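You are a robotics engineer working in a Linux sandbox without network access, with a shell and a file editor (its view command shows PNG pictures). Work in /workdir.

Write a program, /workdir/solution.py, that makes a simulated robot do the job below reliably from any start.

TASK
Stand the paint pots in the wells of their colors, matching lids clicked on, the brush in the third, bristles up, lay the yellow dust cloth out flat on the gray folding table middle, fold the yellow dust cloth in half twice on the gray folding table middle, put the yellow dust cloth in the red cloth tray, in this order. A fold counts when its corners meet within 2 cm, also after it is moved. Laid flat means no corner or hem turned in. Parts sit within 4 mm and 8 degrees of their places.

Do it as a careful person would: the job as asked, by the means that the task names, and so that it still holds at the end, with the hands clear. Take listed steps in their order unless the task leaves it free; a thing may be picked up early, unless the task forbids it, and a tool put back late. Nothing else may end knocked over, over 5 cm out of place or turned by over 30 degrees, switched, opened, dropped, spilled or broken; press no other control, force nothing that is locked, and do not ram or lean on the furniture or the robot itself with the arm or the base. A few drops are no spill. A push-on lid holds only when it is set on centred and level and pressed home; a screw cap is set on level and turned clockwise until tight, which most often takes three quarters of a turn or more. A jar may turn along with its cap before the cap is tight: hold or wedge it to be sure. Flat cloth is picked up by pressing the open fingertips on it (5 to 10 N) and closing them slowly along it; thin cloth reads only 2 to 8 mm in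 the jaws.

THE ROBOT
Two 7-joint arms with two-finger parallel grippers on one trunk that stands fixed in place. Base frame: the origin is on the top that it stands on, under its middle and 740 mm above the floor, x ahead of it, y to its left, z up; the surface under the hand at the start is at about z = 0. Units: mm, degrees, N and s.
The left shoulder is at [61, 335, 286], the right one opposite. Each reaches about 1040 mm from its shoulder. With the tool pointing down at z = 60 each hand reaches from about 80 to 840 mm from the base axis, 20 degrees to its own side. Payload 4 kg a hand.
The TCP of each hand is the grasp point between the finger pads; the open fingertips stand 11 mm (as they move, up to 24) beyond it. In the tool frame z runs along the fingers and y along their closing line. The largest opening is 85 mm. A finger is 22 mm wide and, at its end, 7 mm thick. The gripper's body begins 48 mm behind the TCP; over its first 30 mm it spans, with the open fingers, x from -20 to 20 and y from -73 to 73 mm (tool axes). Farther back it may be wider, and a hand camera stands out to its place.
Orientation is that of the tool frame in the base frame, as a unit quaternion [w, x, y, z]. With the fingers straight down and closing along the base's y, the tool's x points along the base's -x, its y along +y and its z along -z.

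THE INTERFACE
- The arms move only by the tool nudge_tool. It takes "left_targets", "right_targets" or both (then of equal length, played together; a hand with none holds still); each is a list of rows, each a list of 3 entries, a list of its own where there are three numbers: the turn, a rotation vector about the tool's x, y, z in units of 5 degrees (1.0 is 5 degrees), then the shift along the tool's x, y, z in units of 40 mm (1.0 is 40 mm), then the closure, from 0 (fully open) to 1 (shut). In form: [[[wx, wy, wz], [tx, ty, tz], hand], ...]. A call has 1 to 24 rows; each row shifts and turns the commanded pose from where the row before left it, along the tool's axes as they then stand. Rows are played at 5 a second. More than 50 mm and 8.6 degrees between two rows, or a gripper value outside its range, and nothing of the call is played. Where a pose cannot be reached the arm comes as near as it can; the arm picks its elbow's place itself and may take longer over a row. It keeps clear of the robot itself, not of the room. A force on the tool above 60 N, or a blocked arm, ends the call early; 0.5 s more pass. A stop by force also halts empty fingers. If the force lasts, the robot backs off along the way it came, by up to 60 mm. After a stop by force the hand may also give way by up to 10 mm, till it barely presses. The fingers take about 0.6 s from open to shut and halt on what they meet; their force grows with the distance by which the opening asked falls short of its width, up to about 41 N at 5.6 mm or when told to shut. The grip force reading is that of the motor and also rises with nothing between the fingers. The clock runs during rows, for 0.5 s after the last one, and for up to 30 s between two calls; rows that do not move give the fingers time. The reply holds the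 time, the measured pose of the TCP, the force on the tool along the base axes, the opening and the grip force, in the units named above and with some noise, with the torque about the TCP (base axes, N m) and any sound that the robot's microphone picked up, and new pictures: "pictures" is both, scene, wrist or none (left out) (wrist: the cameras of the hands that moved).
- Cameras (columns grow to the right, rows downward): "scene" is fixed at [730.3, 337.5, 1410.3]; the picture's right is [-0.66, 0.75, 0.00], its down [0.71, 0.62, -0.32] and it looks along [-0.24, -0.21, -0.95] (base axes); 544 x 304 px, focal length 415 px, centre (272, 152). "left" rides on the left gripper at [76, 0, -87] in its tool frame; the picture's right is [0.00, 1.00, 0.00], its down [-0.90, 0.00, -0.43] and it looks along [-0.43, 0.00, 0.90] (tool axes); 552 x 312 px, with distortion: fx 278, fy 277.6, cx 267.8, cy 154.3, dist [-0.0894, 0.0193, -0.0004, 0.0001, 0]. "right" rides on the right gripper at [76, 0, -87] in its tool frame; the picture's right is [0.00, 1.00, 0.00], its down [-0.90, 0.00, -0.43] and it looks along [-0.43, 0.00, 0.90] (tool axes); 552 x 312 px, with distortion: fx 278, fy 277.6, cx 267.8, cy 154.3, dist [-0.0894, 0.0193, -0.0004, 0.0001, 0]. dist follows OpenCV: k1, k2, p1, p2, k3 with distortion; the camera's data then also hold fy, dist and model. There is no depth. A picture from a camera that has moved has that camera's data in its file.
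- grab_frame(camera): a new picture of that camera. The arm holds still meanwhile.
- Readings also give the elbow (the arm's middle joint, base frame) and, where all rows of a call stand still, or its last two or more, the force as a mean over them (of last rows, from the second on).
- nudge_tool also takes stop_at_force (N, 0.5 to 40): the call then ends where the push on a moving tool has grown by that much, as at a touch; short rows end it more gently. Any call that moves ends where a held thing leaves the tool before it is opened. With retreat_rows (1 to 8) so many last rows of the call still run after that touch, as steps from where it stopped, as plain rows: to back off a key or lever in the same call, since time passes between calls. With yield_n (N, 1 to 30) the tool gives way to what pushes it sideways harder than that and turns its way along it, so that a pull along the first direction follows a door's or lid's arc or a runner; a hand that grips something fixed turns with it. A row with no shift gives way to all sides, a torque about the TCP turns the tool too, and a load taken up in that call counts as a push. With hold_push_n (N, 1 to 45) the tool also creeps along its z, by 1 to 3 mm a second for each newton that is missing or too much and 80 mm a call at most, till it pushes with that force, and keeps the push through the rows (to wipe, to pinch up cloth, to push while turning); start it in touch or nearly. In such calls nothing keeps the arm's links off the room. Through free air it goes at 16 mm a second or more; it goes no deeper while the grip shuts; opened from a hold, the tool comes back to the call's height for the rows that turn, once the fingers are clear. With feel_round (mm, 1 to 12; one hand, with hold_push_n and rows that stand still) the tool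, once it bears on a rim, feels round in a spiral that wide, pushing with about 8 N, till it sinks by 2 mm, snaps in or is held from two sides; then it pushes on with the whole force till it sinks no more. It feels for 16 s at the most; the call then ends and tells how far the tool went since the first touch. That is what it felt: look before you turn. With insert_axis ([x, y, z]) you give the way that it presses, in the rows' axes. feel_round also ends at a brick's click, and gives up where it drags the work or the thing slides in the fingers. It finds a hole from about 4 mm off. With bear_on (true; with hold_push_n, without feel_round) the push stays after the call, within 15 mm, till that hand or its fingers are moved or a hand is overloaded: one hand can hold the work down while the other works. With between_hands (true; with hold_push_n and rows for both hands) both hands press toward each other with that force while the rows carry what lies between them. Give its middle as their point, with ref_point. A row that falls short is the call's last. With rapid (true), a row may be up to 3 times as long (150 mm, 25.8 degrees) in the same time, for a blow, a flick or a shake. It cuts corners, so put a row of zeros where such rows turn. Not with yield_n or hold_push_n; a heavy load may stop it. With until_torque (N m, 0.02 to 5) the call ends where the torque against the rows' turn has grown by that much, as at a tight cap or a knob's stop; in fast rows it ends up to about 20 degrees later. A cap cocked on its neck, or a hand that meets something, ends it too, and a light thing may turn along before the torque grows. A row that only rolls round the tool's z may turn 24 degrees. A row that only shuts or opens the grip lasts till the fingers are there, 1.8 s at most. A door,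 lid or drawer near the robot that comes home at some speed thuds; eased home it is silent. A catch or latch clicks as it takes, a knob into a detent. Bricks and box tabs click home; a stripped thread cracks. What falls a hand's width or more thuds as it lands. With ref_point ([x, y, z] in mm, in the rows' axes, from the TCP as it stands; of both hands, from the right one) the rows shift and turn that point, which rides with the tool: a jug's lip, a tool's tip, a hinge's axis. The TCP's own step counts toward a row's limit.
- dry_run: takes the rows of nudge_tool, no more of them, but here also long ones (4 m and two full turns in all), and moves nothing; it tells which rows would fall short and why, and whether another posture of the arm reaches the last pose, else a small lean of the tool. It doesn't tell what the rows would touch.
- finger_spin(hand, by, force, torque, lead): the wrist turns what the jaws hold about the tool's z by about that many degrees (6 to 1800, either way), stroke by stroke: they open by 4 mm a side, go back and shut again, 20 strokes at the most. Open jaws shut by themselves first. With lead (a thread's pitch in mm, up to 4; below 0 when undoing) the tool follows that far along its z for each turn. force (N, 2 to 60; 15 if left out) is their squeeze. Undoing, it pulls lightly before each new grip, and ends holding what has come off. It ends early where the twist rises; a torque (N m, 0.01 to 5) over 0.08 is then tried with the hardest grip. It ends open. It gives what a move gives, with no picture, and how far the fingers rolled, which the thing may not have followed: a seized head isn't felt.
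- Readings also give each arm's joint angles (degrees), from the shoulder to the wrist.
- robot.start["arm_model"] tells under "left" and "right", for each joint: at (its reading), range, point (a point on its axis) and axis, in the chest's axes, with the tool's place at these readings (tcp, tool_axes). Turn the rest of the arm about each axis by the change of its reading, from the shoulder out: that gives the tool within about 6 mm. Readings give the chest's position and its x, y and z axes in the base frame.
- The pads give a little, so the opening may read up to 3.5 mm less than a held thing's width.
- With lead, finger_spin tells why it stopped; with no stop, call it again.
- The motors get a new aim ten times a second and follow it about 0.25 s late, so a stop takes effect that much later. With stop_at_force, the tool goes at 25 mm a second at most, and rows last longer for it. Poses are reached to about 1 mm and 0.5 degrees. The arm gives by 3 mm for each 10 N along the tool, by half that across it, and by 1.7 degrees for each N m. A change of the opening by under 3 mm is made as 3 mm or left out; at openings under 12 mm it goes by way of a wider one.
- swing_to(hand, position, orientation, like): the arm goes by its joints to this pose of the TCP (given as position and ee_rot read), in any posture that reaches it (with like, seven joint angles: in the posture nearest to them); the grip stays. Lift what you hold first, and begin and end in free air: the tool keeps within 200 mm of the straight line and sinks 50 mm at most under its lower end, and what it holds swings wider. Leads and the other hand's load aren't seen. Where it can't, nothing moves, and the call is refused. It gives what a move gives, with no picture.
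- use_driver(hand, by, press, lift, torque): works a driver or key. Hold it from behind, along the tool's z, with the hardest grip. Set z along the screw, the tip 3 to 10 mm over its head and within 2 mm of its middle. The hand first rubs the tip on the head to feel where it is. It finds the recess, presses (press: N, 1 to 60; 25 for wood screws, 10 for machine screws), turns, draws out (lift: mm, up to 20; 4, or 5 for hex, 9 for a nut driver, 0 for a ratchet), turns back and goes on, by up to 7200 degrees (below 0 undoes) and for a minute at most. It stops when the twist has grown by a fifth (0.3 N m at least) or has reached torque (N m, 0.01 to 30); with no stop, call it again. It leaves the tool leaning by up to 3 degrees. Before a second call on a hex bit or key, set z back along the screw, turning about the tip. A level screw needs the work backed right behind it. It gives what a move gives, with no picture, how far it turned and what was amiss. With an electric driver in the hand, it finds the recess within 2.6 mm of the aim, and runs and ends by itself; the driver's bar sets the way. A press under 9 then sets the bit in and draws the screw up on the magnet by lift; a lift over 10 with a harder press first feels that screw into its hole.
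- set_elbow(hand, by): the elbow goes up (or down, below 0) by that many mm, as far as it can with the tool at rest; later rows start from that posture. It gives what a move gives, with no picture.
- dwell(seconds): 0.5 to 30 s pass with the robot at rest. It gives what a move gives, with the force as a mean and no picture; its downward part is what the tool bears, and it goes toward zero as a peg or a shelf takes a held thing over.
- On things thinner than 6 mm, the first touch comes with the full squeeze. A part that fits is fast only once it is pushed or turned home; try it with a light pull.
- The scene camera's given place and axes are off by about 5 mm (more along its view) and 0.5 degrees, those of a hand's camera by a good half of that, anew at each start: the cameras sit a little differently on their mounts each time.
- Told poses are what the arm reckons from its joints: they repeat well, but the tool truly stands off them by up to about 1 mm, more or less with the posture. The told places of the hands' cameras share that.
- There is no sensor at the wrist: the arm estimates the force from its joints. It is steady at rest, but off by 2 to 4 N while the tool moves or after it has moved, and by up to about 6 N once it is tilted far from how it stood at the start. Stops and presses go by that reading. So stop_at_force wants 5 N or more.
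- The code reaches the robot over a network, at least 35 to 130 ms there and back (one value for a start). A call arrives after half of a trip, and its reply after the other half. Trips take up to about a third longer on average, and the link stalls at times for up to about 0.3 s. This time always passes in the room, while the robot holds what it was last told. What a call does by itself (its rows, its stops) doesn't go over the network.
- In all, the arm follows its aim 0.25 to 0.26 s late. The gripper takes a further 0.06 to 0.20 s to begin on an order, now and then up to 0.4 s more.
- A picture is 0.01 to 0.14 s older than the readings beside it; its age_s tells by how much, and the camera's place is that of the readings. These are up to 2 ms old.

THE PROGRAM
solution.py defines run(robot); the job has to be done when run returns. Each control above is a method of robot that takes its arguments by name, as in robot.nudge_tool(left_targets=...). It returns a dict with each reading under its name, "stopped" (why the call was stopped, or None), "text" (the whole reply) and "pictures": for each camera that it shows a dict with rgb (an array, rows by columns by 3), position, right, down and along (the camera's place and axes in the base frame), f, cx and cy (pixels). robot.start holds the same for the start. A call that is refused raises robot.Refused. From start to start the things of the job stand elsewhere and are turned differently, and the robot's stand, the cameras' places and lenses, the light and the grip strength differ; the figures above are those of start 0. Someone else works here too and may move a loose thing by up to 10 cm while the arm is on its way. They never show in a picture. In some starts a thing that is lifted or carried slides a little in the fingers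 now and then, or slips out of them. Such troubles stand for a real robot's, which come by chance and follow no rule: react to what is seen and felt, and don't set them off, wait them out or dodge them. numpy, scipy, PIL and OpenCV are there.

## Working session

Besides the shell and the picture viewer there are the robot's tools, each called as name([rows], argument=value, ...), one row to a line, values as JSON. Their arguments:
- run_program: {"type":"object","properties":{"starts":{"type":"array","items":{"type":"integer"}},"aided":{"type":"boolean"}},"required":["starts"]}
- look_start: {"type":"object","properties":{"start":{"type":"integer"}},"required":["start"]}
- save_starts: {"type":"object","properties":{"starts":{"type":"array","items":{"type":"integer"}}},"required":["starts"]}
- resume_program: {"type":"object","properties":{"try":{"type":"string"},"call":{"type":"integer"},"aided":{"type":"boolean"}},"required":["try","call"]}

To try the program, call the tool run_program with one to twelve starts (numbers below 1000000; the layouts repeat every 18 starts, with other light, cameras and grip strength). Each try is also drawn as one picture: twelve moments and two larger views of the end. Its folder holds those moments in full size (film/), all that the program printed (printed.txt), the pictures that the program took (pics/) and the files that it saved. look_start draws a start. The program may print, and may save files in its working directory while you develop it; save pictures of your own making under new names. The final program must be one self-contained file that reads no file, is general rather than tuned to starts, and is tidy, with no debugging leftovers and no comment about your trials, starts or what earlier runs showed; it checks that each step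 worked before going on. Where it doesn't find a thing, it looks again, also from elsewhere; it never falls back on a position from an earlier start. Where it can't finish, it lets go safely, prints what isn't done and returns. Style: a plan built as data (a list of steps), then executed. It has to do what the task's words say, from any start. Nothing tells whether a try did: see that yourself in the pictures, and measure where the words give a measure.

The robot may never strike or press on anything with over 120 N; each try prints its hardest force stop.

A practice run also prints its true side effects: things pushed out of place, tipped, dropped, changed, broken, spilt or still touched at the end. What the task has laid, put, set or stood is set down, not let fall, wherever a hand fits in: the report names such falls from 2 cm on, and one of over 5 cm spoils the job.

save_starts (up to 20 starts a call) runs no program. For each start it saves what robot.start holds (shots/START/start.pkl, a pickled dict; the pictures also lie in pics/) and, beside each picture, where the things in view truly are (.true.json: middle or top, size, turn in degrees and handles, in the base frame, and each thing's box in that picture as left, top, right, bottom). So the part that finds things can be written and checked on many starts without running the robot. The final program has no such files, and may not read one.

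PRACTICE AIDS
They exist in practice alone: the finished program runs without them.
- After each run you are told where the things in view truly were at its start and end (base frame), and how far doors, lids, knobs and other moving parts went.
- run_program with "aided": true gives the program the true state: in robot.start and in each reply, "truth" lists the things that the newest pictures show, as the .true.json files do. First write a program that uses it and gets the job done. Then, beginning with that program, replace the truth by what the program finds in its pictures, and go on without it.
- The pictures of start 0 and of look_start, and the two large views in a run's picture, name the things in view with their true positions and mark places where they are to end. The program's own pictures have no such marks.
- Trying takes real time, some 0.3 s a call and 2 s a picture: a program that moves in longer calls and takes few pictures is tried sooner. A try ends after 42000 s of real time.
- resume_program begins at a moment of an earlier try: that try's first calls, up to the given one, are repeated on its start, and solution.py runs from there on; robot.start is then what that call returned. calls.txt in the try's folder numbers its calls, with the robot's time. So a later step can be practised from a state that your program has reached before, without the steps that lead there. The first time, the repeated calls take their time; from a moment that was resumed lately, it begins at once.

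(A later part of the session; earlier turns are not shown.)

```bash
cd /workdir && cat build.sh && cat src/x13.py && cat src/dev.py && cat src/dev2.py && wc -l src/*.py
```

```text
#!/bin/bash
# usage: build.sh [extra files...]
cd /workdir; cat src/[a-z]_*.py "$@" > solution.py; python3 -c "import ast;ast.parse(open('solution.py').read())"
LIST = [83, 85, 86, 87, 89, 90, 91, 92, 93, 94, 95, 96]
CAP = 900
def vary(V):
    pass

# ---------------------------------------------------------------- DEV
import pickle, time, os, sys, traceback
np.set_printoptions(precision=1, suppress=True, linewidth=200)
_play, _swing = Body.play, Body.swing
START = int(os.getcwd().split('start')[-1].split('_')[0]) if 'start' in os.getcwd().split('/')[-1] else -1
def log(*a):
    with open('log.txt', 'a') as f: _print(*a, file=f)
_print = print
def print(*a):
    log('PRINT', *a); _print(*a)
def _state(self, h, want):
    log('    ', h.side[0], ' '.join(f'{v:.1f}' for v in h.pose), '| err', ' '.join(f'{v:.1f}' for v in (h.pose - want)[:4]), '| F', ' '.join(f'{v:.1f}' for v in h.force), '| T', ' '.join(f'{v:.2f}' for v in np.array(self.reply[h.side + '_ft_torque']) @ axes_of(h.pose)), '| q', *np.degrees(h.joints).round().astype(int))
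def _text(self):
    extra = [l for l in self.reply['text'].split('\n') if not l.startswith(('left', 'right', 'chest', 'clock', 'stopped', 'stops so'))]
    if extra: log('     TEXT', extra)
def _who(n=2):
    f, names = sys._getframe(n), []
    while f and len(names) < 3: names.append(f.f_code.co_name); f = f.f_back
    return '<'.join(names)
def _logged(self, path, **o):
    t = time.time(); want = dict(zip(path.hands, path.ends()))
    r = _play(self, path, **o)
    log(f"[{self.reply['clock']:.1f}] {_who()} rows {len(path.rows[path.hands[0]])-1} real {time.time()-t:.0f} {o or ''} {(r or '')[:110]}")
    for h in path.hands: _state(self, h, want[h])
    _text(self)
    return r
def _swung(self, hand, goal):
    t = time.time(); r = _swing(self, hand, goal)
    log(f"[{self.reply['clock']:.1f}] SWING real {time.time()-t:.0f} {r or ''}"); _state(self, hand, goal); _text(self)
    return r
_arrived = Body.arrived
def _elbowed(self, goals):
    q = {h: h.joints.copy() for h in goals}; t = self.reply['clock']; r = _arrived(self, goals)
    if t != self.reply['clock'] or not r: log(f"[{self.reply['clock']:.1f}] ELBOW", '' if r else 'ASTRAY', *[f'{h.side} {np.degrees(q[h]).round()} -> {np.degrees(h.joints).round()}' for h in goals])
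    return r
Body.play, Body.swing, Body.arrived = _logged, _swung, _elbowed
SHOTS = []
class Spy:
    """keeps every picture with the truth beside it"""
    def __init__(self, robot): self.r = robot; self.scene = None; self.tag = ''
    def __getattr__(self, n): return getattr(self.r, n)
    def grab_frame(self, camera):
        r = self.r.grab_frame(camera=camera); T = {t['name']: t for t in r.get('truth', [])}; sc = self.scene
        sh = dict(n=len(SHOTS), tag=self.tag or _who(3), camera=camera, pic=r['pictures'][camera], truth=T, opening={h.side: h.opening for h in sc.body.hands}, poses={h.side: h.pose.copy() for h in sc.body.hands},
                  mount=sc.mount.copy(), gray=sc.gray, pose=sc.hand.pose.copy(), clock=sc.body.reply['clock'])
        SHOTS.append(dict(truth=T, tag=sh['tag'])); self.tag = ''
        with open('shots.pk', 'ab') as f: pickle.dump(sh, f)
        c = T.get('yellow dust cloth')
        log('SHOT', sh['n'], sh['tag'], *(('CLOTH', np.array(c['own_corners']).astype(int).tolist(), 'open', c['lies_open'], 'top', c['top_z']) if c else ()))
        return r
def spied(robot):
    spy = Spy(robot); init = Scene.__init__
    def __init__(self, body): init(self, body); spy.scene = self
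    Scene.__init__ = __init__
    return spy
def last(name):
    return next((s['truth'][name] for s in SHOTS[::-1] if name in s['truth']), None)
class Cap(BaseException): pass
_run, _take = run, Body.take
def _capped(self, reply):
    r = _take(self, reply)
    if reply['clock'] > CAP: raise Cap()
    return r
Body.take = _capped
LAY = {}
def cloth_line(tag):
    c = SHOTS[-1]['truth'].get('yellow dust cloth')
    if not c: return f'{tag} no truth'
    C = np.array(c['own_corners']); d = lambda i, j: int(round(np.linalg.norm(C[i] - C[j])))
    D = {f'{i}{j}': d(i, j) for i, j in ((0, 3), (1, 2), (0, 1), (2, 3), (0, 2), (1, 3))}
    if max(D.values()) < 90:
        ds = f'SPREAD {max(D.values())}'
        if len(LAY.get('order', ())) == 4:
            R = C[LAY['order']]; C = R; ds += f" T{LAY['top']}"
            if 'frame' in LAY: X = ((R[:, :2] - R[1, :2]) @ LAY['frame']).round().astype(int); ds += f' OB,IT,OT-IB {X[[0, 2, 3]].tolist()}'.replace(', ', ',')
    else: ds = ' '.join(f'{k}:{v}' for k, v in D.items() if (v < 70 or min(D.values()) >= 70) and (c['lies_open'] < .8 or k not in ('02', '13')))
    return f"{tag} n{len(SHOTS) - 1} open {c['lies_open']} top {c['top_z']:.0f} z {str(C[:, 2].astype(int).tolist()).replace(' ', '')} {ds}"
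def watch(cls, name, shoot=None, show=None, before=None):
    f = getattr(cls, name)
    def g(self, *a, **k):
        if before: before(self, *a)
        r = f(self, *a, **k)
        cams = shoot(self, *a) if shoot else ()
        for cam in cams:
            self.body.robot.tag = name; self.body.robot.grab_frame(camera=cam)
        log('EV', round(self.body.reply['clock']), name, show(self, r, *a) if show else '', cloth_line('|') if cams or name == 'see' else '')
        return r
    setattr(cls, name, g)
def _sheet(self, s, *a):
    size = CLOTH if s.area > 60000 or a[0] > 400 else HALF if s.area > 34000 else QUARTER; l = s.flaws(size).round().astype(int); q = s.quad(); L = side_lengths(q).round().astype(int).tolist()
    return f"{'' if s.whole else 'PART '}{L} w{s.flaws(size)[2]:.1f} c{s.flaws(size)[3]:.1f}".replace(', ', ',')
def _at(grips):
    c = last('yellow dust cloth'); C = np.array(c['own_corners'])[:, :2] if c else np.zeros((4, 2))
    return ' '.join(f'{np.argmin(d)}@{d.min():.0f}' for g in grips for d in [np.linalg.norm(C - g.xy, axis=1)])
def _before(self, fl, force, *more):
    h = fl.hold; c = last('yellow dust cloth'); LAY['at'] = _at(h.grips) if isinstance(h, Lay) else ''
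    if not isinstance(h, Lay) and c:
        C = np.array(c['own_corners'])[:, :2]; k = fl.part(0)[0]; u = heading(fl.course - (k[5, 3] - k[0, 3])); back = [i for i in range(4) if (C[i] - C.mean(0)) @ u < 0]
        if force < 12: LAY['top'] = back
        else:
            top = LAY['top']; LAY['order'] = [i for t, b in ((1, 0), (0, 0), (0, 1), (1, 1)) for i in range(4) if (i in top) == t and (i in back) == b]
            u = heading(fl.course); toward = unit(tip_of(fl.part(0)[1][-1])[:2] - tip_of(k[-1])[:2]); LAY['frame'] = np.c_[u, toward]
_both = lambda s, fl, *a: [h.side for h in fl.keys]
_open = lambda s, r, fl, *a: str([h.opening for h in fl.keys])
watch(ClothWork, 'see', show=_sheet)
watch(ClothHandler, 'pinch', lambda s, fl, f: _both(s, fl) if isinstance(fl.hold, Lay) else (), before=_before, show=lambda s, r, fl, f: f'{"" if isinstance(fl.hold, Lay) else "F1 " if f < 12 else "F2 "}{r} {"".join(h.side[0] for h in fl.keys)} o{fl.hold.grips[0].opening:.0f} {LAY["at"]} span {fl.hold.span:.0f} cost {fl.cost:.0f} at {fl.shape.mean(0).round().astype(int)} c{fl.course:.0f}')
watch(ClothWork, 'wings', show=lambda s, r, fl: str(r.round().tolist()).replace('.0', '').replace(' ', '') + cloth_line(' |'))
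watch(ClothHandler, 'glide', lambda s, fl: _both(s, fl)[:1], show=_open)
watch(ClothHandler, 'put_back')
watch(ClothHandler, 'change_span', show=lambda s, r, fl, g: f'taut {fl.hold.span + g:.0f} gain {g:.0f}')
watch(ClothWork, 'gapes', show=lambda s, r, h: f'{r} {[(is_yellow(v.colours) * v.clear).mean() for v in [s.scene.shoot(h)]][0]:.3f}' + cloth_line(' |'))
watch(ClothWork, 'smooth_corners')
watch(ClothHandler, 'drag', before=lambda *a: LAY.pop('frame', 0))
_out = Body.play_out
def _outed(self, path):
    r = _out(self, path); who = _who(2)
    if who.startswith('stow') and tip_of(path.ends()[0])[2] < 60:
        for h in path.hands: self.robot.tag = 'in ' + who.split('<')[0]; self.robot.grab_frame(camera=h.side)
        log('EV', who.split('<')[0], [h.opening for h in path.hands], 'LEFT' if r else '', cloth_line('|'))
    elif r: log('EV left the tool', who)
    return r
Body.play_out = _outed
def run(robot):
    vary(LIST.index(START) if START in LIST else 0)
    try: _run(spied(robot))
    except Cap: log('EV CAP'); _print('CAP')
    except Exception: log('CRASH', traceback.format_exc()); _print('CRASH')
   272 src/a_core.py
   377 src/b_plan.py
   183 src/c_sight.py
   280 src/d_things.py
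    58 src/dev.py
    70 src/dev2.py
   376 src/e_parts.py
   169 src/f_sheet.py
   411 src/g_cloth.py
   341 src/h_work.py
    66 src/i_main.py
    94 src/x1.py
   126 src/x10.py
    83 src/x11.py
     9 src/x12.py
     4 src/x13.py
    77 src/x2.py
   127 src/x3.py
    85 src/x4.py
   135 src/x5.py
   183 src/x6.py
    17 src/x7.py
     5 src/x8.py
   127 src/x9.py
  3675 total
```

```bash
cd /workdir && cat src/h_work.py src/i_main.py
```

```text
# ---------------------------------------------------------------- the steps with the cloth
# A folded cloth's outline is kept in one order. Folded once: an open corner, the two ends of the crease, the other open
# corner. Folded twice: the second crease's open end, the cloth's centre, the first crease's ends, the corners that meet.

HALF, QUARTER = np.array([276.0, 167.0]), np.array([168.0, 140.0])


def ordered(quad, like):
    """The corners of a four-sided figure in the order of those of a like one."""
    orders = [np.roll(quad[::step], shift, 0) for step in (1, -1) for shift in range(4)]
    return min(orders, key=lambda order: ((order - order.mean(0) - like + like.mean(0)) ** 2).sum())


class ClothWork:
    """Spreading, folding and stowing the cloth; each step ends with a look at what it has done."""
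    SECOND_INSETS, SECOND_FORCE, SECOND_BIAS = (16, 14), 14, 3.5
    SECOND_LEAN = (-12, -24, -34, -38, -38, -38, -38)
    OVERHANG, FACE_LEAN, TRAY_LEAN = 34.0, 70.0, 25.0

    def __init__(self, scene):
        self.scene, self.body, self.handler = scene, scene.body, ClothHandler(scene)
        self.near = None
        self.folds, self.corners, self.floor = 0, None, 0.0     # how often it is folded, and where it lies so
        self.laid, self.first_fold = None, None                 # the flight that last laid it out, and the next one
        self.shunned = []                                       # grips that have not served: place, radius, what is left of their promise
        self.awkward = []                                       # where it has lain flat but could not be folded
        self.misses, self.creased = 0, False
        self.random = np.random.default_rng(0)

    def see(self, height, corners=None, z=2.0):
        """The cloth from above, whole if it can be had; it is sought all over the table if need be."""
        body, scene, yaw = self.body, self.scene, 0.0
        if corners is not None:
            self.near, yaw = corners.mean(0), np.clip(wrap(box_round(corners)[1] + 90, 180), -60, 60)
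        if rows_between(body.right.aim, body.rest_pose(body.right)) > 0.5:
            body.travel({body.right: body.rest_pose(body.right)})
        spots, sheet = [spot[0] for spot in SURVEY + FURTHER], None
        for attempt in range(len(spots)):
            view = scene.look(self.near, height, yaw, ahead=0.17 * height)
            try:
                sheet = Sheet(view, self.near, z=z)
            except Trouble:
                self.near, height = np.array(spots[attempt], float), 500
                continue
            self.near = sheet.centre
            if sheet.whole or attempt >= 3:
                return sheet
            height, yaw = min(height + 50, 560), (yaw, 30, -30)[attempt]
        raise Trouble("the cloth was not found")

    # ------------------------------------------------------------ spreading

    @staticmethod
    def corner_grip(corner, side, opening=40, inset=12):
        """The pinch near a corner that closes along its first or its second side."""
        along, turn = corner.sides[side], (1, -1)[side]
        angle = np.clip((corner.sides[1] - corner.sides[0]) % 360, 30, 90)
        depth = 30 + 12 / math.tan(math.radians(angle))
        return Grip(corner.xy + heading(along) * depth + heading(along + 90 * turn) * inset, along, opening, 15,
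                    slant=45 * turn, curled=corner.curled)

    def edge_hold(self, grips, span, body):
        """The hold by two points of the cloth's edge. The wider they are apart, the less hangs below them."""
        length = min(np.prod(CLOTH) / (span + 29), CLOTH[0] + 10)
        return Lay(grips, span, length - 49, 30, max(span + 27, CLOTH[1] - 30), body, nearest=230,
                   lean=(Lay.LEAN / 2, Lay.LEAN, Lay.LEAN, Lay.LEAN, -2.5, -2.5), strict=6,
                   then=lambda flight: [self.first_hold(flight.shape, flight)],
                   after=lambda flight: 15 * sum(abs(ordered(quad, flight.shape) - flight.shape).max() < 50 for quad in self.awkward))

    def corner_holds(self, sheet, luck):
        """Ways to hang the cloth by a hem or by one corner, each with its promise, the most promising first."""
        holds, curled = [], sheet.curled_hems(self.laid.shape[:2] if self.laid else ())
        hems = curled + [(worth * (0.15 if curled else 1), *hem) for worth, *hem in sheet.hems()]
        for (worth, a, b, length), sides in itertools.product(hems, ((1, 0), (0, 0), (1, 1))):
            grips, askew = [self.corner_grip(a, sides[0]), self.corner_grip(b, sides[1])], sides != (1, 0)
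            holds.append((worth * 0.45 ** askew, self.edge_hold(grips, length - 29 - 18 * askew, bearing(b.xy - a.xy) + 90)))
        for corner, side in itertools.product(sheet.corners()[:6], (0, 1)):
            grip = self.corner_grip(corner, side)
            holds.append((0.005 + 0.03 * corner.trust,
                          Lay([grip], 0, math.hypot(*CLOTH) - 45, 30, 200, grip.heading + grip.slant, stray=3, nearest=280)))
        holds = [(worth * self.random.uniform(luck, 1) * math.prod(
            left for grip in hold.grips for xy, radius, left in self.shunned if apart(grip.xy, xy) < radius), hold) for worth, hold in holds]
        return sorted(holds, key=lambda pair: -pair[0])

    def spread(self, sheet, luck):
        """Lifts the cloth and lays it down anew; gives its corners as they are meant to lie, or None."""
        handler, least, flight = self.handler, math.inf, None
        for worth, hold in self.corner_holds(sheet, luck):
            doubt = -25 * math.log(worth + 1e-9)
            if doubt + 8 > least:
                break
            option = handler.plan(hold)
            if option and doubt + option.cost < least:
                least, flight = doubt + option.cost, option
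        if not flight:
            raise Trouble("no corner of the cloth can be reached")
        return self.lay(flight, 9)

    def lay(self, flight, force, thickest=math.inf):
        """Makes a flight that lays the cloth out. A hem that has been held twice running had better trail the next time."""
        grips, held = list(flight.grips.values()), self.handler.pinch(flight, force)
        missed = (held < 1.6) | (held > thickest)
        if missed.any():
            self.shunned += [(grip.xy, 15, 0.25) for grip, miss in zip(grips, missed) if miss]
            return self.handler.put_back(flight, grips[0].opening + 2)
        again = self.laid and all(min(apart(grip.xy, corner) for corner in self.laid.shape[:2]) < 70 for grip in grips)
        self.folds, self.floor, self.laid = 0, 0.0, flight
        self.handler.glide(flight)
        self.handler.set_down(flight)
        self.shunned = [(corner, 70, 0.5) for corner in flight.shape[:2] if again]
        return flight.shape

    def unfold(self, sheet, attempt):
        """Opens a fold that is not true. A small, light pinch takes the top layer alone."""
        corners, opening, force = ordered(sheet.quad(), self.corners), 36 + 2 * attempt, 7 + attempt
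        if self.folds == 1 and attempt < 2:
            corners = corners[::int(np.sign(-cv2.contourArea(np.float32(corners), True)))]
            a, b, inward = corners[0], corners[3], bearing(corners[1] + corners[2] - corners[0] - corners[3])
            grips = [self.corner_grip(Corner(a + heading(inward) * 3, (inward - 90, inward)), 1, opening, 16),
                     self.corner_grip(Corner(b + heading(inward) * 3, (inward, inward + 90)), 0, opening, 16)]
            flight = self.handler.plan(self.edge_hold(grips, CLOTH[1] - 37, inward))
            if flight and flight.cost < 35:
                return self.lay(flight, force, 3.6)
        if self.folds == 1:
            place, inward = corners[[0, 3]].mean(0), unit(corners[1] - corners[0])
        else:
            place, inward = corners[0] + unit(corners[3] - corners[0]) * (70 if self.floor else 45), unit(corners[1] - corners[0])
        grip = Grip(place + inward * ((31, 46, 38)[attempt % 3] + 8 * self.floor), bearing(inward), opening, height=2 + self.floor, slant=0.0)
        flight = self.handler.plan(Lay([grip], 0, 340, 40, 200, grip.heading, stray=3, nearest=280))
        return flight and self.lay(flight, force)

    def smooth_corners(self, sheet, limit):
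        """Presses down the corners that stand up or have just been uncurled; tells whether there were any.

        A tip that lies turned under is not pressed, for that would set its crease."""
        corners, flaws, flight = sheet.quad(), sheet.strays()[1], self.laid
        wiped = [keys[-1] for hand, keys in flight.keys.items() if flight.grips[hand].curled] if flight else []
        due = [(corner, flaw) for corner, flaw in zip(corners, flaws) if flaw >= limit or any(apart(corner, p) < 70 for p in wiped)]
        if any(10.5 < flaw < 16 for flaw in flaws):
            return False
        for corner, flaw in due:
            outward = unit(corner - corners.mean(0))
            self.handler.pat([corner - outward * np.clip(flaw, 13, 20)], outward, sweep=28)
        return bool(due)

    def lay_flat(self):
        scene, shape = self.scene, self.corners if self.folds else None
        scene.heap, self.shunned = [], []
        self.near = scene.middle + (40, -30) if self.near is None else self.near
        scene.tray.find(scene.look(scene.tray.xy, 400, -20, ahead=60))
        for attempt in range(14):
            sheet = self.see(480, shape, 2 + self.floor)
            limits = np.add((18, 12, 8, 6) if self.creased else (5.5, 10, 7.5, 5.8), np.clip(attempt - 5, 0, 3) * 0.7)
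            placed = self.handler.outside(sheet.quad()) < 0.3
            if placed and sheet.fits(CLOTH, *limits[:3] + 1.5, 27) and self.smooth_corners(sheet, limits[3]):
                sheet = self.see(480, sheet.quad())
            if placed and sheet.fits(CLOTH, *limits):
                self.first_fold = self.handler.plan(self.first_hold(sheet.quad(), self.laid))
                if self.first_fold and self.first_fold.cost < FORBIDDEN / 2:
                    return
                self.awkward.append(sheet.quad())
            if self.folds and sheet.folded and attempt < 4:
                shape = self.unfold(sheet, attempt)
            else:
                shape = self.spread(sheet, 1.0 if attempt < 2 else 0.4)
        raise Trouble("the cloth does not come to lie flat")

    # ------------------------------------------------------------ folding

    @staticmethod
    def middle_hold(a, b, length, insets, opening, **how):
        """The hold by the two ends of a line across the middle of a cloth of this length."""
        line = unit(b - a)
        grips = [Grip(xy, bearing(line) + 90, opening, upright=7) for xy in (a + line * insets[0], b - line * insets[1])]
        return Hold(grips, apart(a, b) - sum(insets) - 2, (length - opening) / 2, opening / 2 - 4, apart(a, b), **how)

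    def first_hold(self, corners, laid):
        """The hold by the middles of the long sides. The hem that the cloth was laid out by had better come underneath."""
        def second_holds(flight):
            half = flight.shape[[3, 0, 1, 2]]
            return [self.second_hold(spun(half - half.mean(0), turn) + half.mean(0) - (abs(turn) * 1.5, 0)) for turn in (0, -5, 5)]

        corners = np.roll(corners, -int(apart(corners[1], corners[2]) > apart(corners[0], corners[1])), 0)
        inset = (14, 17, 12)[self.misses % 3]
        return self.middle_hold(corners[:2].mean(0), corners[2:].mean(0), CLOTH[0], (inset, inset), 46.0, lean=(-15, -34, -38),
                                rear=-5 * heading(laid.course) if laid else np.zeros(2), then=second_holds)

    def second_hold(self, half):
        """The hold by the middles of the open side and of the crease.

        The half that leads comes underneath and falls a little short. The bias makes up for that, and so does the way
        in which a top layer comes to lie: slightly to the left of the lower one."""
        def turn_to_edge(flight):
            corners = self.landed_quarter(flight)
            return (wrap(120 - bearing(corners[3] - corners[1])) / 110) ** 2

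        a, b = half[[0, 3]].mean(0), half[1:3].mean(0)
        return self.middle_hold(a, b, CLOTH[1], self.SECOND_INSETS, FULL_OPEN, lean=self.SECOND_LEAN,
                                bias=self.SECOND_BIAS, rear=-5 * across(unit(b - a)), after=turn_to_edge)

    @staticmethod
    def landed_quarter(flight):
        open_end = flight.part(-1)[0][0]
        first = apart(open_end, flight.shape[0]) < apart(open_end, flight.shape[1])
        return flight.shape[[0, 1, 2, 3] if first else [1, 0, 3, 2]]

    def wings(self, flight):
        """What each hand's camera sees of the pinched cloth: for the leading and the trailing side, how far it reaches."""
        return np.array([wings(self.scene.shoot(hand), hand, flight.ahead) for hand in flight.keys])

    def fold_once(self):
        flight = self.first_fold
        held, reaches = self.handler.pinch(flight, 9), self.wings(flight)[:, :, 1]
        if held.min() < 1.9 or np.any(abs(reaches[:, 0] - reaches[:, 1]) > 16):
            self.misses += 1
            self.handler.put_back(flight, 80)
            raise Trouble("the middles of the cloth's sides could not be taken")
        self.handler.glide(flight)
        self.handler.let_go(flight)
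        self.check_half(flight.shape[[3, 0, 1, 2]], 4.0)

    def check_half(self, corners, slack=0.0):
        """Looks at the cloth that is folded once: a layer that stands out makes it too long, or spoils its outline."""
        sheet = self.see(360, corners)
        self.folds, self.corners = 1, ordered(sheet.quad(), corners)
        first, _, second, open_side = side_lengths(self.corners)
        if abs(open_side - HALF[0]) > 3.6 + slack or abs(first - second) > 4.5 + slack \
                or not sheet.fits(HALF, 12, 12, 3.4 + slack / 2, 6 + slack):
            raise Trouble("the first fold is not true")

    def press_crease(self):
        a, b = self.corners[1:3]
        line, outward = unit(b - a), unit(a + b - self.corners[0] - self.corners[3])
        self.handler.pat(np.linspace(a + line * 13, b - line * 13, round(apart(a, b) / 28)) - outward * 7, outward)
        self.creased = True
        self.check_half(self.corners)

    def take_both_layers(self):
        """Pinches the cloth that is folded once. Both layers are held if the open side is thick and neither stays behind."""
        for _ in range(3):
            flight = self.handler.plan(self.second_hold(self.corners))
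            if not flight:
                break
            held, reaches = self.handler.pinch(flight, self.SECOND_FORCE), self.wings(flight)
            mostly, most = reaches[:, :, 0], reaches[:, :, 1]
            uneven = np.any(abs(np.diff(mostly) + 2 * self.SECOND_BIAS) > 11) or np.any(most - mostly > 10)
            if np.all(held > (4.2, 3)) and held.max() < 9.5 and not uneven:
                return flight
            self.handler.put_back(flight, FULL_OPEN)
            sheet = self.see(360, self.corners)
            self.corners = ordered(sheet.quad(), self.corners)
            if not sheet.fits(HALF, 32, 8, 10, 8.5):
                break
        raise Trouble("both layers of the cloth could not be taken")

    def fold_again(self):
        flight = self.take_both_layers()
        self.handler.glide(flight)
        self.handler.let_go(flight)
        if not self.lies_folded(self.landed_quarter(flight), 12, 12, 9, 9):
            raise Trouble("the second fold is not true")

    def lies_folded(self, corners, *limits):
        """Looks at the cloth that is folded twice."""
        sheet = self.see(260, corners, 3 + self.floor)
        self.folds, self.corners = 2, ordered(sheet.quad(), corners)
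        return sheet.fits(QUARTER, *limits)

    # ------------------------------------------------------------ into the tray

    def slide_to_edge(self):
        """Slides the folded cloth till the corners that meet stand out over the table's left edge."""
        edge, shape = self.scene.middle[1] + HALF_TABLE[1], self.corners - self.corners[3]
        shape = spun(shape, 120 - bearing(-shape[1]))
        for short in (14, 0, 0, 0):
            goal = shape + (400, edge + self.OVERHANG - short)
            self.handler.drag(self.corners, goal)
            quad = ordered(self.see(260, goal, 3).quad(), goal)
            self.corners = spun(shape - shape[1], bearing(quad[0] - quad[1] + quad[3] - quad[2])
                                - bearing(shape[0] - shape[1] + shape[3] - shape[2])) + quad[1]
            if abs(self.corners[3, 1] - edge - self.OVERHANG) < 4:
                return
        raise Trouble("the cloth did not come to the table's edge")

    def tray_flight(self):
        """The hand's keys from the grip on the corners that meet, over the table and down into the tray."""
        tray, corners, hand = self.scene.tray, self.corners, self.body.left
        outward = unit(corners[3] - corners[1])
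        facing, edge = bearing(outward), self.scene.middle[1] + HALF_TABLE[1]
        grip = corners[3] - outward * (corners[3, 1] - edge - 11 * abs(outward[0]) - 4) / outward[1]
        drop, slant = apart(grip, corners[1]), wrap(facing - bearing(corners[3] - corners[2]))
        ways, costs = [], []
        for turn, side, hanging, landing in itertools.product(range(4), (-90, 90), (20, 32, 44), (self.TRAY_LEAN, 16)):
            yaw = tray.yaw + 90 * turn
            course = facing + wrap(yaw + slant - facing)
            ahead, slack = heading(course), (np.roll(tray.INSIDE, turn) - QUARTER) / 2
            end = tray.xy + ahead * (drop - math.hypot(*QUARTER) / 2) \
                - spun((slack - np.minimum(20, slack)) * np.sign(heading(slant)), yaw)
            rise = ((0, 4, self.FACE_LEAN), (5, 50, self.FACE_LEAN - 15), (50, 160, 40), (110, drop + 125, 20))
            glide = ((drop + 26, drop + 125, hanging), (drop + 26, drop + 50, hanging), (drop - 6, drop + 2, hanging),
                     (drop / 2 - 16, drop / 2 + 4, (hanging + landing) / 2), (18, 38, landing), (0, 12, landing))
            ways.append([tip_pose(grip - outward * back, z, facing + side, -outward * lean) for back, z, lean in rise]
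                        + [tip_pose(end - ahead * back, z, course + side, -ahead * lean) for back, z, lean in glide])
            costs.append(abs(hanging - 30) / 20 + (self.TRAY_LEAN - landing) / 2 + turn % 2)
        costs = self.body.rate({hand: np.array(ways)}) + costs
        if costs.min() >= FORBIDDEN:
            raise Trouble("no way into the tray")
        return np.array(ways[np.argmin(costs)]), outward

    def stow(self):
        body, hand, tray = self.body, self.body.left, self.scene.tray
        tray.find(self.scene.look(tray.xy, 400, -20, ahead=60))
        self.slide_to_edge()
        keys, outward = self.tray_flight()
        beside = moved(keys[0], outward * 55, opening=70)
        body.travel({hand: moved(beside, dz=135)})
        body.play_out(Path(hand).to(beside).to(moved(keys[0], opening=70), speed=70).wait(1))
        body.play_out(Path(hand).grip(14, 4).grip(0).wait(2))
        if hand.opening < 2.5:
            body.play_out(Path(hand).grip(70, 3).to(beside, speed=70).up(135))
            raise Trouble("the fingers missed the folded cloth")
        body.play_out(Path(hand).through([keys[1:3]], 110).through([keys[3:5]], 190).through([keys[5:6]], 120).wait(5))
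        if self.gapes(hand):
            self.near, self.folds = self.scene.middle + (120, 70), 0
            body.travel({hand: moved(hand.aim, self.near - hand.aim[:2])})
            raise Trouble("a corner of the folded cloth is not in the fingers")
        body.play_out(Path(hand).through([keys[6:8]], 130).through([keys[8:]], 80).wait(1))
        axes, loose = axes_of(hand.aim), moved(hand.aim, opening=32)
        loose[:3] += axes[:, 1] * np.sign(axes[2, 1]) * 14
        body.play_out(Path(hand).to(loose, rows=3).wait(2))
        body.play_out(Path(hand).to(loose - np.r_[axes[:, 2] * 45, np.zeros(4)], speed=70).up(90))
        self.floor, turn = tray.FLOOR, bearing(tip_of(keys[-1])[:2] - tip_of(keys[5])[:2]) - bearing(outward)
        if not self.lies_folded(spun(self.corners - self.corners.mean(0), turn) + tray.xy, 12, 12, 12, 12):
            raise Trouble("the cloth does not lie folded in the tray")

    def gapes(self, hand):
        """Whether the folded cloth hangs open, as it does when a corner has dropped: it then fills more of the hand's view."""
        view = self.scene.shoot(hand)
        return (is_yellow(view.colours) * view.clear).mean() > 0.088


# ---------------------------------------------------------------- the job

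@dataclasses.dataclass
class Step:
    """A step of the job. Where it fails, the job goes on from the step that is named, or else from the next one."""
    words: str
    action: object
    back_to: str = None
    vital: bool = False


def make_plan(scene):
    parts, cloth = PartHandler(scene), ClothWork(scene)
    flat = "lay the cloth out flat"
    return [Step("find the things", scene.survey, "find the things", vital=True),
            *[Step(words, functools.partial(parts.fit_in, name)) for words, name in (
                ("stand the cream pot in its well", "cream pot"), ("stand the green pot in its well", "green pot"),
                ("click the cream lid on", "cream lid"), ("click the green lid on", "green lid"),
                ("stand the brush in the third well", "brush"))],
            Step(flat, cloth.lay_flat, flat, vital=True),
            Step("fold the cloth in half", cloth.fold_once, flat, vital=True),
            Step("press the crease", cloth.press_crease, flat, vital=True),
            Step("fold the cloth in half again", cloth.fold_again, flat, vital=True),
            Step("put the cloth in the tray", cloth.stow, flat, vital=True)]


def clear_away(body):
    """Lowers whatever the hands still hold, lets go and takes them up out of the way."""
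    holding = [hand for hand in body.hands if hand.aim[6] < 5 and hand.opening > 0.8]
    with contextlib.suppress(Trouble, body.robot.Refused):
        if holding:
            height = min(tip_of(hand.aim)[2] for hand in holding)
            body.play(Path(*holding).up(min(-1, 20 - height), speed=25), stop_at_force=8)
    for hand in body.hands:
        with contextlib.suppress(Trouble, body.robot.Refused):
            if hand.aim[6] < 40 or tip_of(hand.aim)[2] < SAFE_HEIGHT:
                body.play(Path(hand).grip(max(44, hand.aim[6]), 3).up(max(1, SAFE_HEIGHT - tip_of(hand.aim)[2])))


def execute(plan, body, repeats=20):
    """Goes through the plan; gives the steps that are not done."""
    index, undone = 0, []
    while index < len(plan):
        step = plan[index]
        try:
            step.action()
        except (Trouble, body.robot.Refused) as trouble:
            print(f"{step.words}: {trouble}")
            clear_away(body)
            if step.back_to and repeats:
                index, repeats = [other.words for other in plan].index(step.back_to), repeats - 1
                continue
            if step.vital:
                return undone + plan[index:]
            undone.append(step)
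        index += 1
    return undone


def run(robot):
    body = Body(robot)
    undone = execute(make_plan(Scene(body)), body)
    clear_away(body)
    print("not done: " + "; ".join(step.words for step in undone) if undone else "all done")
```

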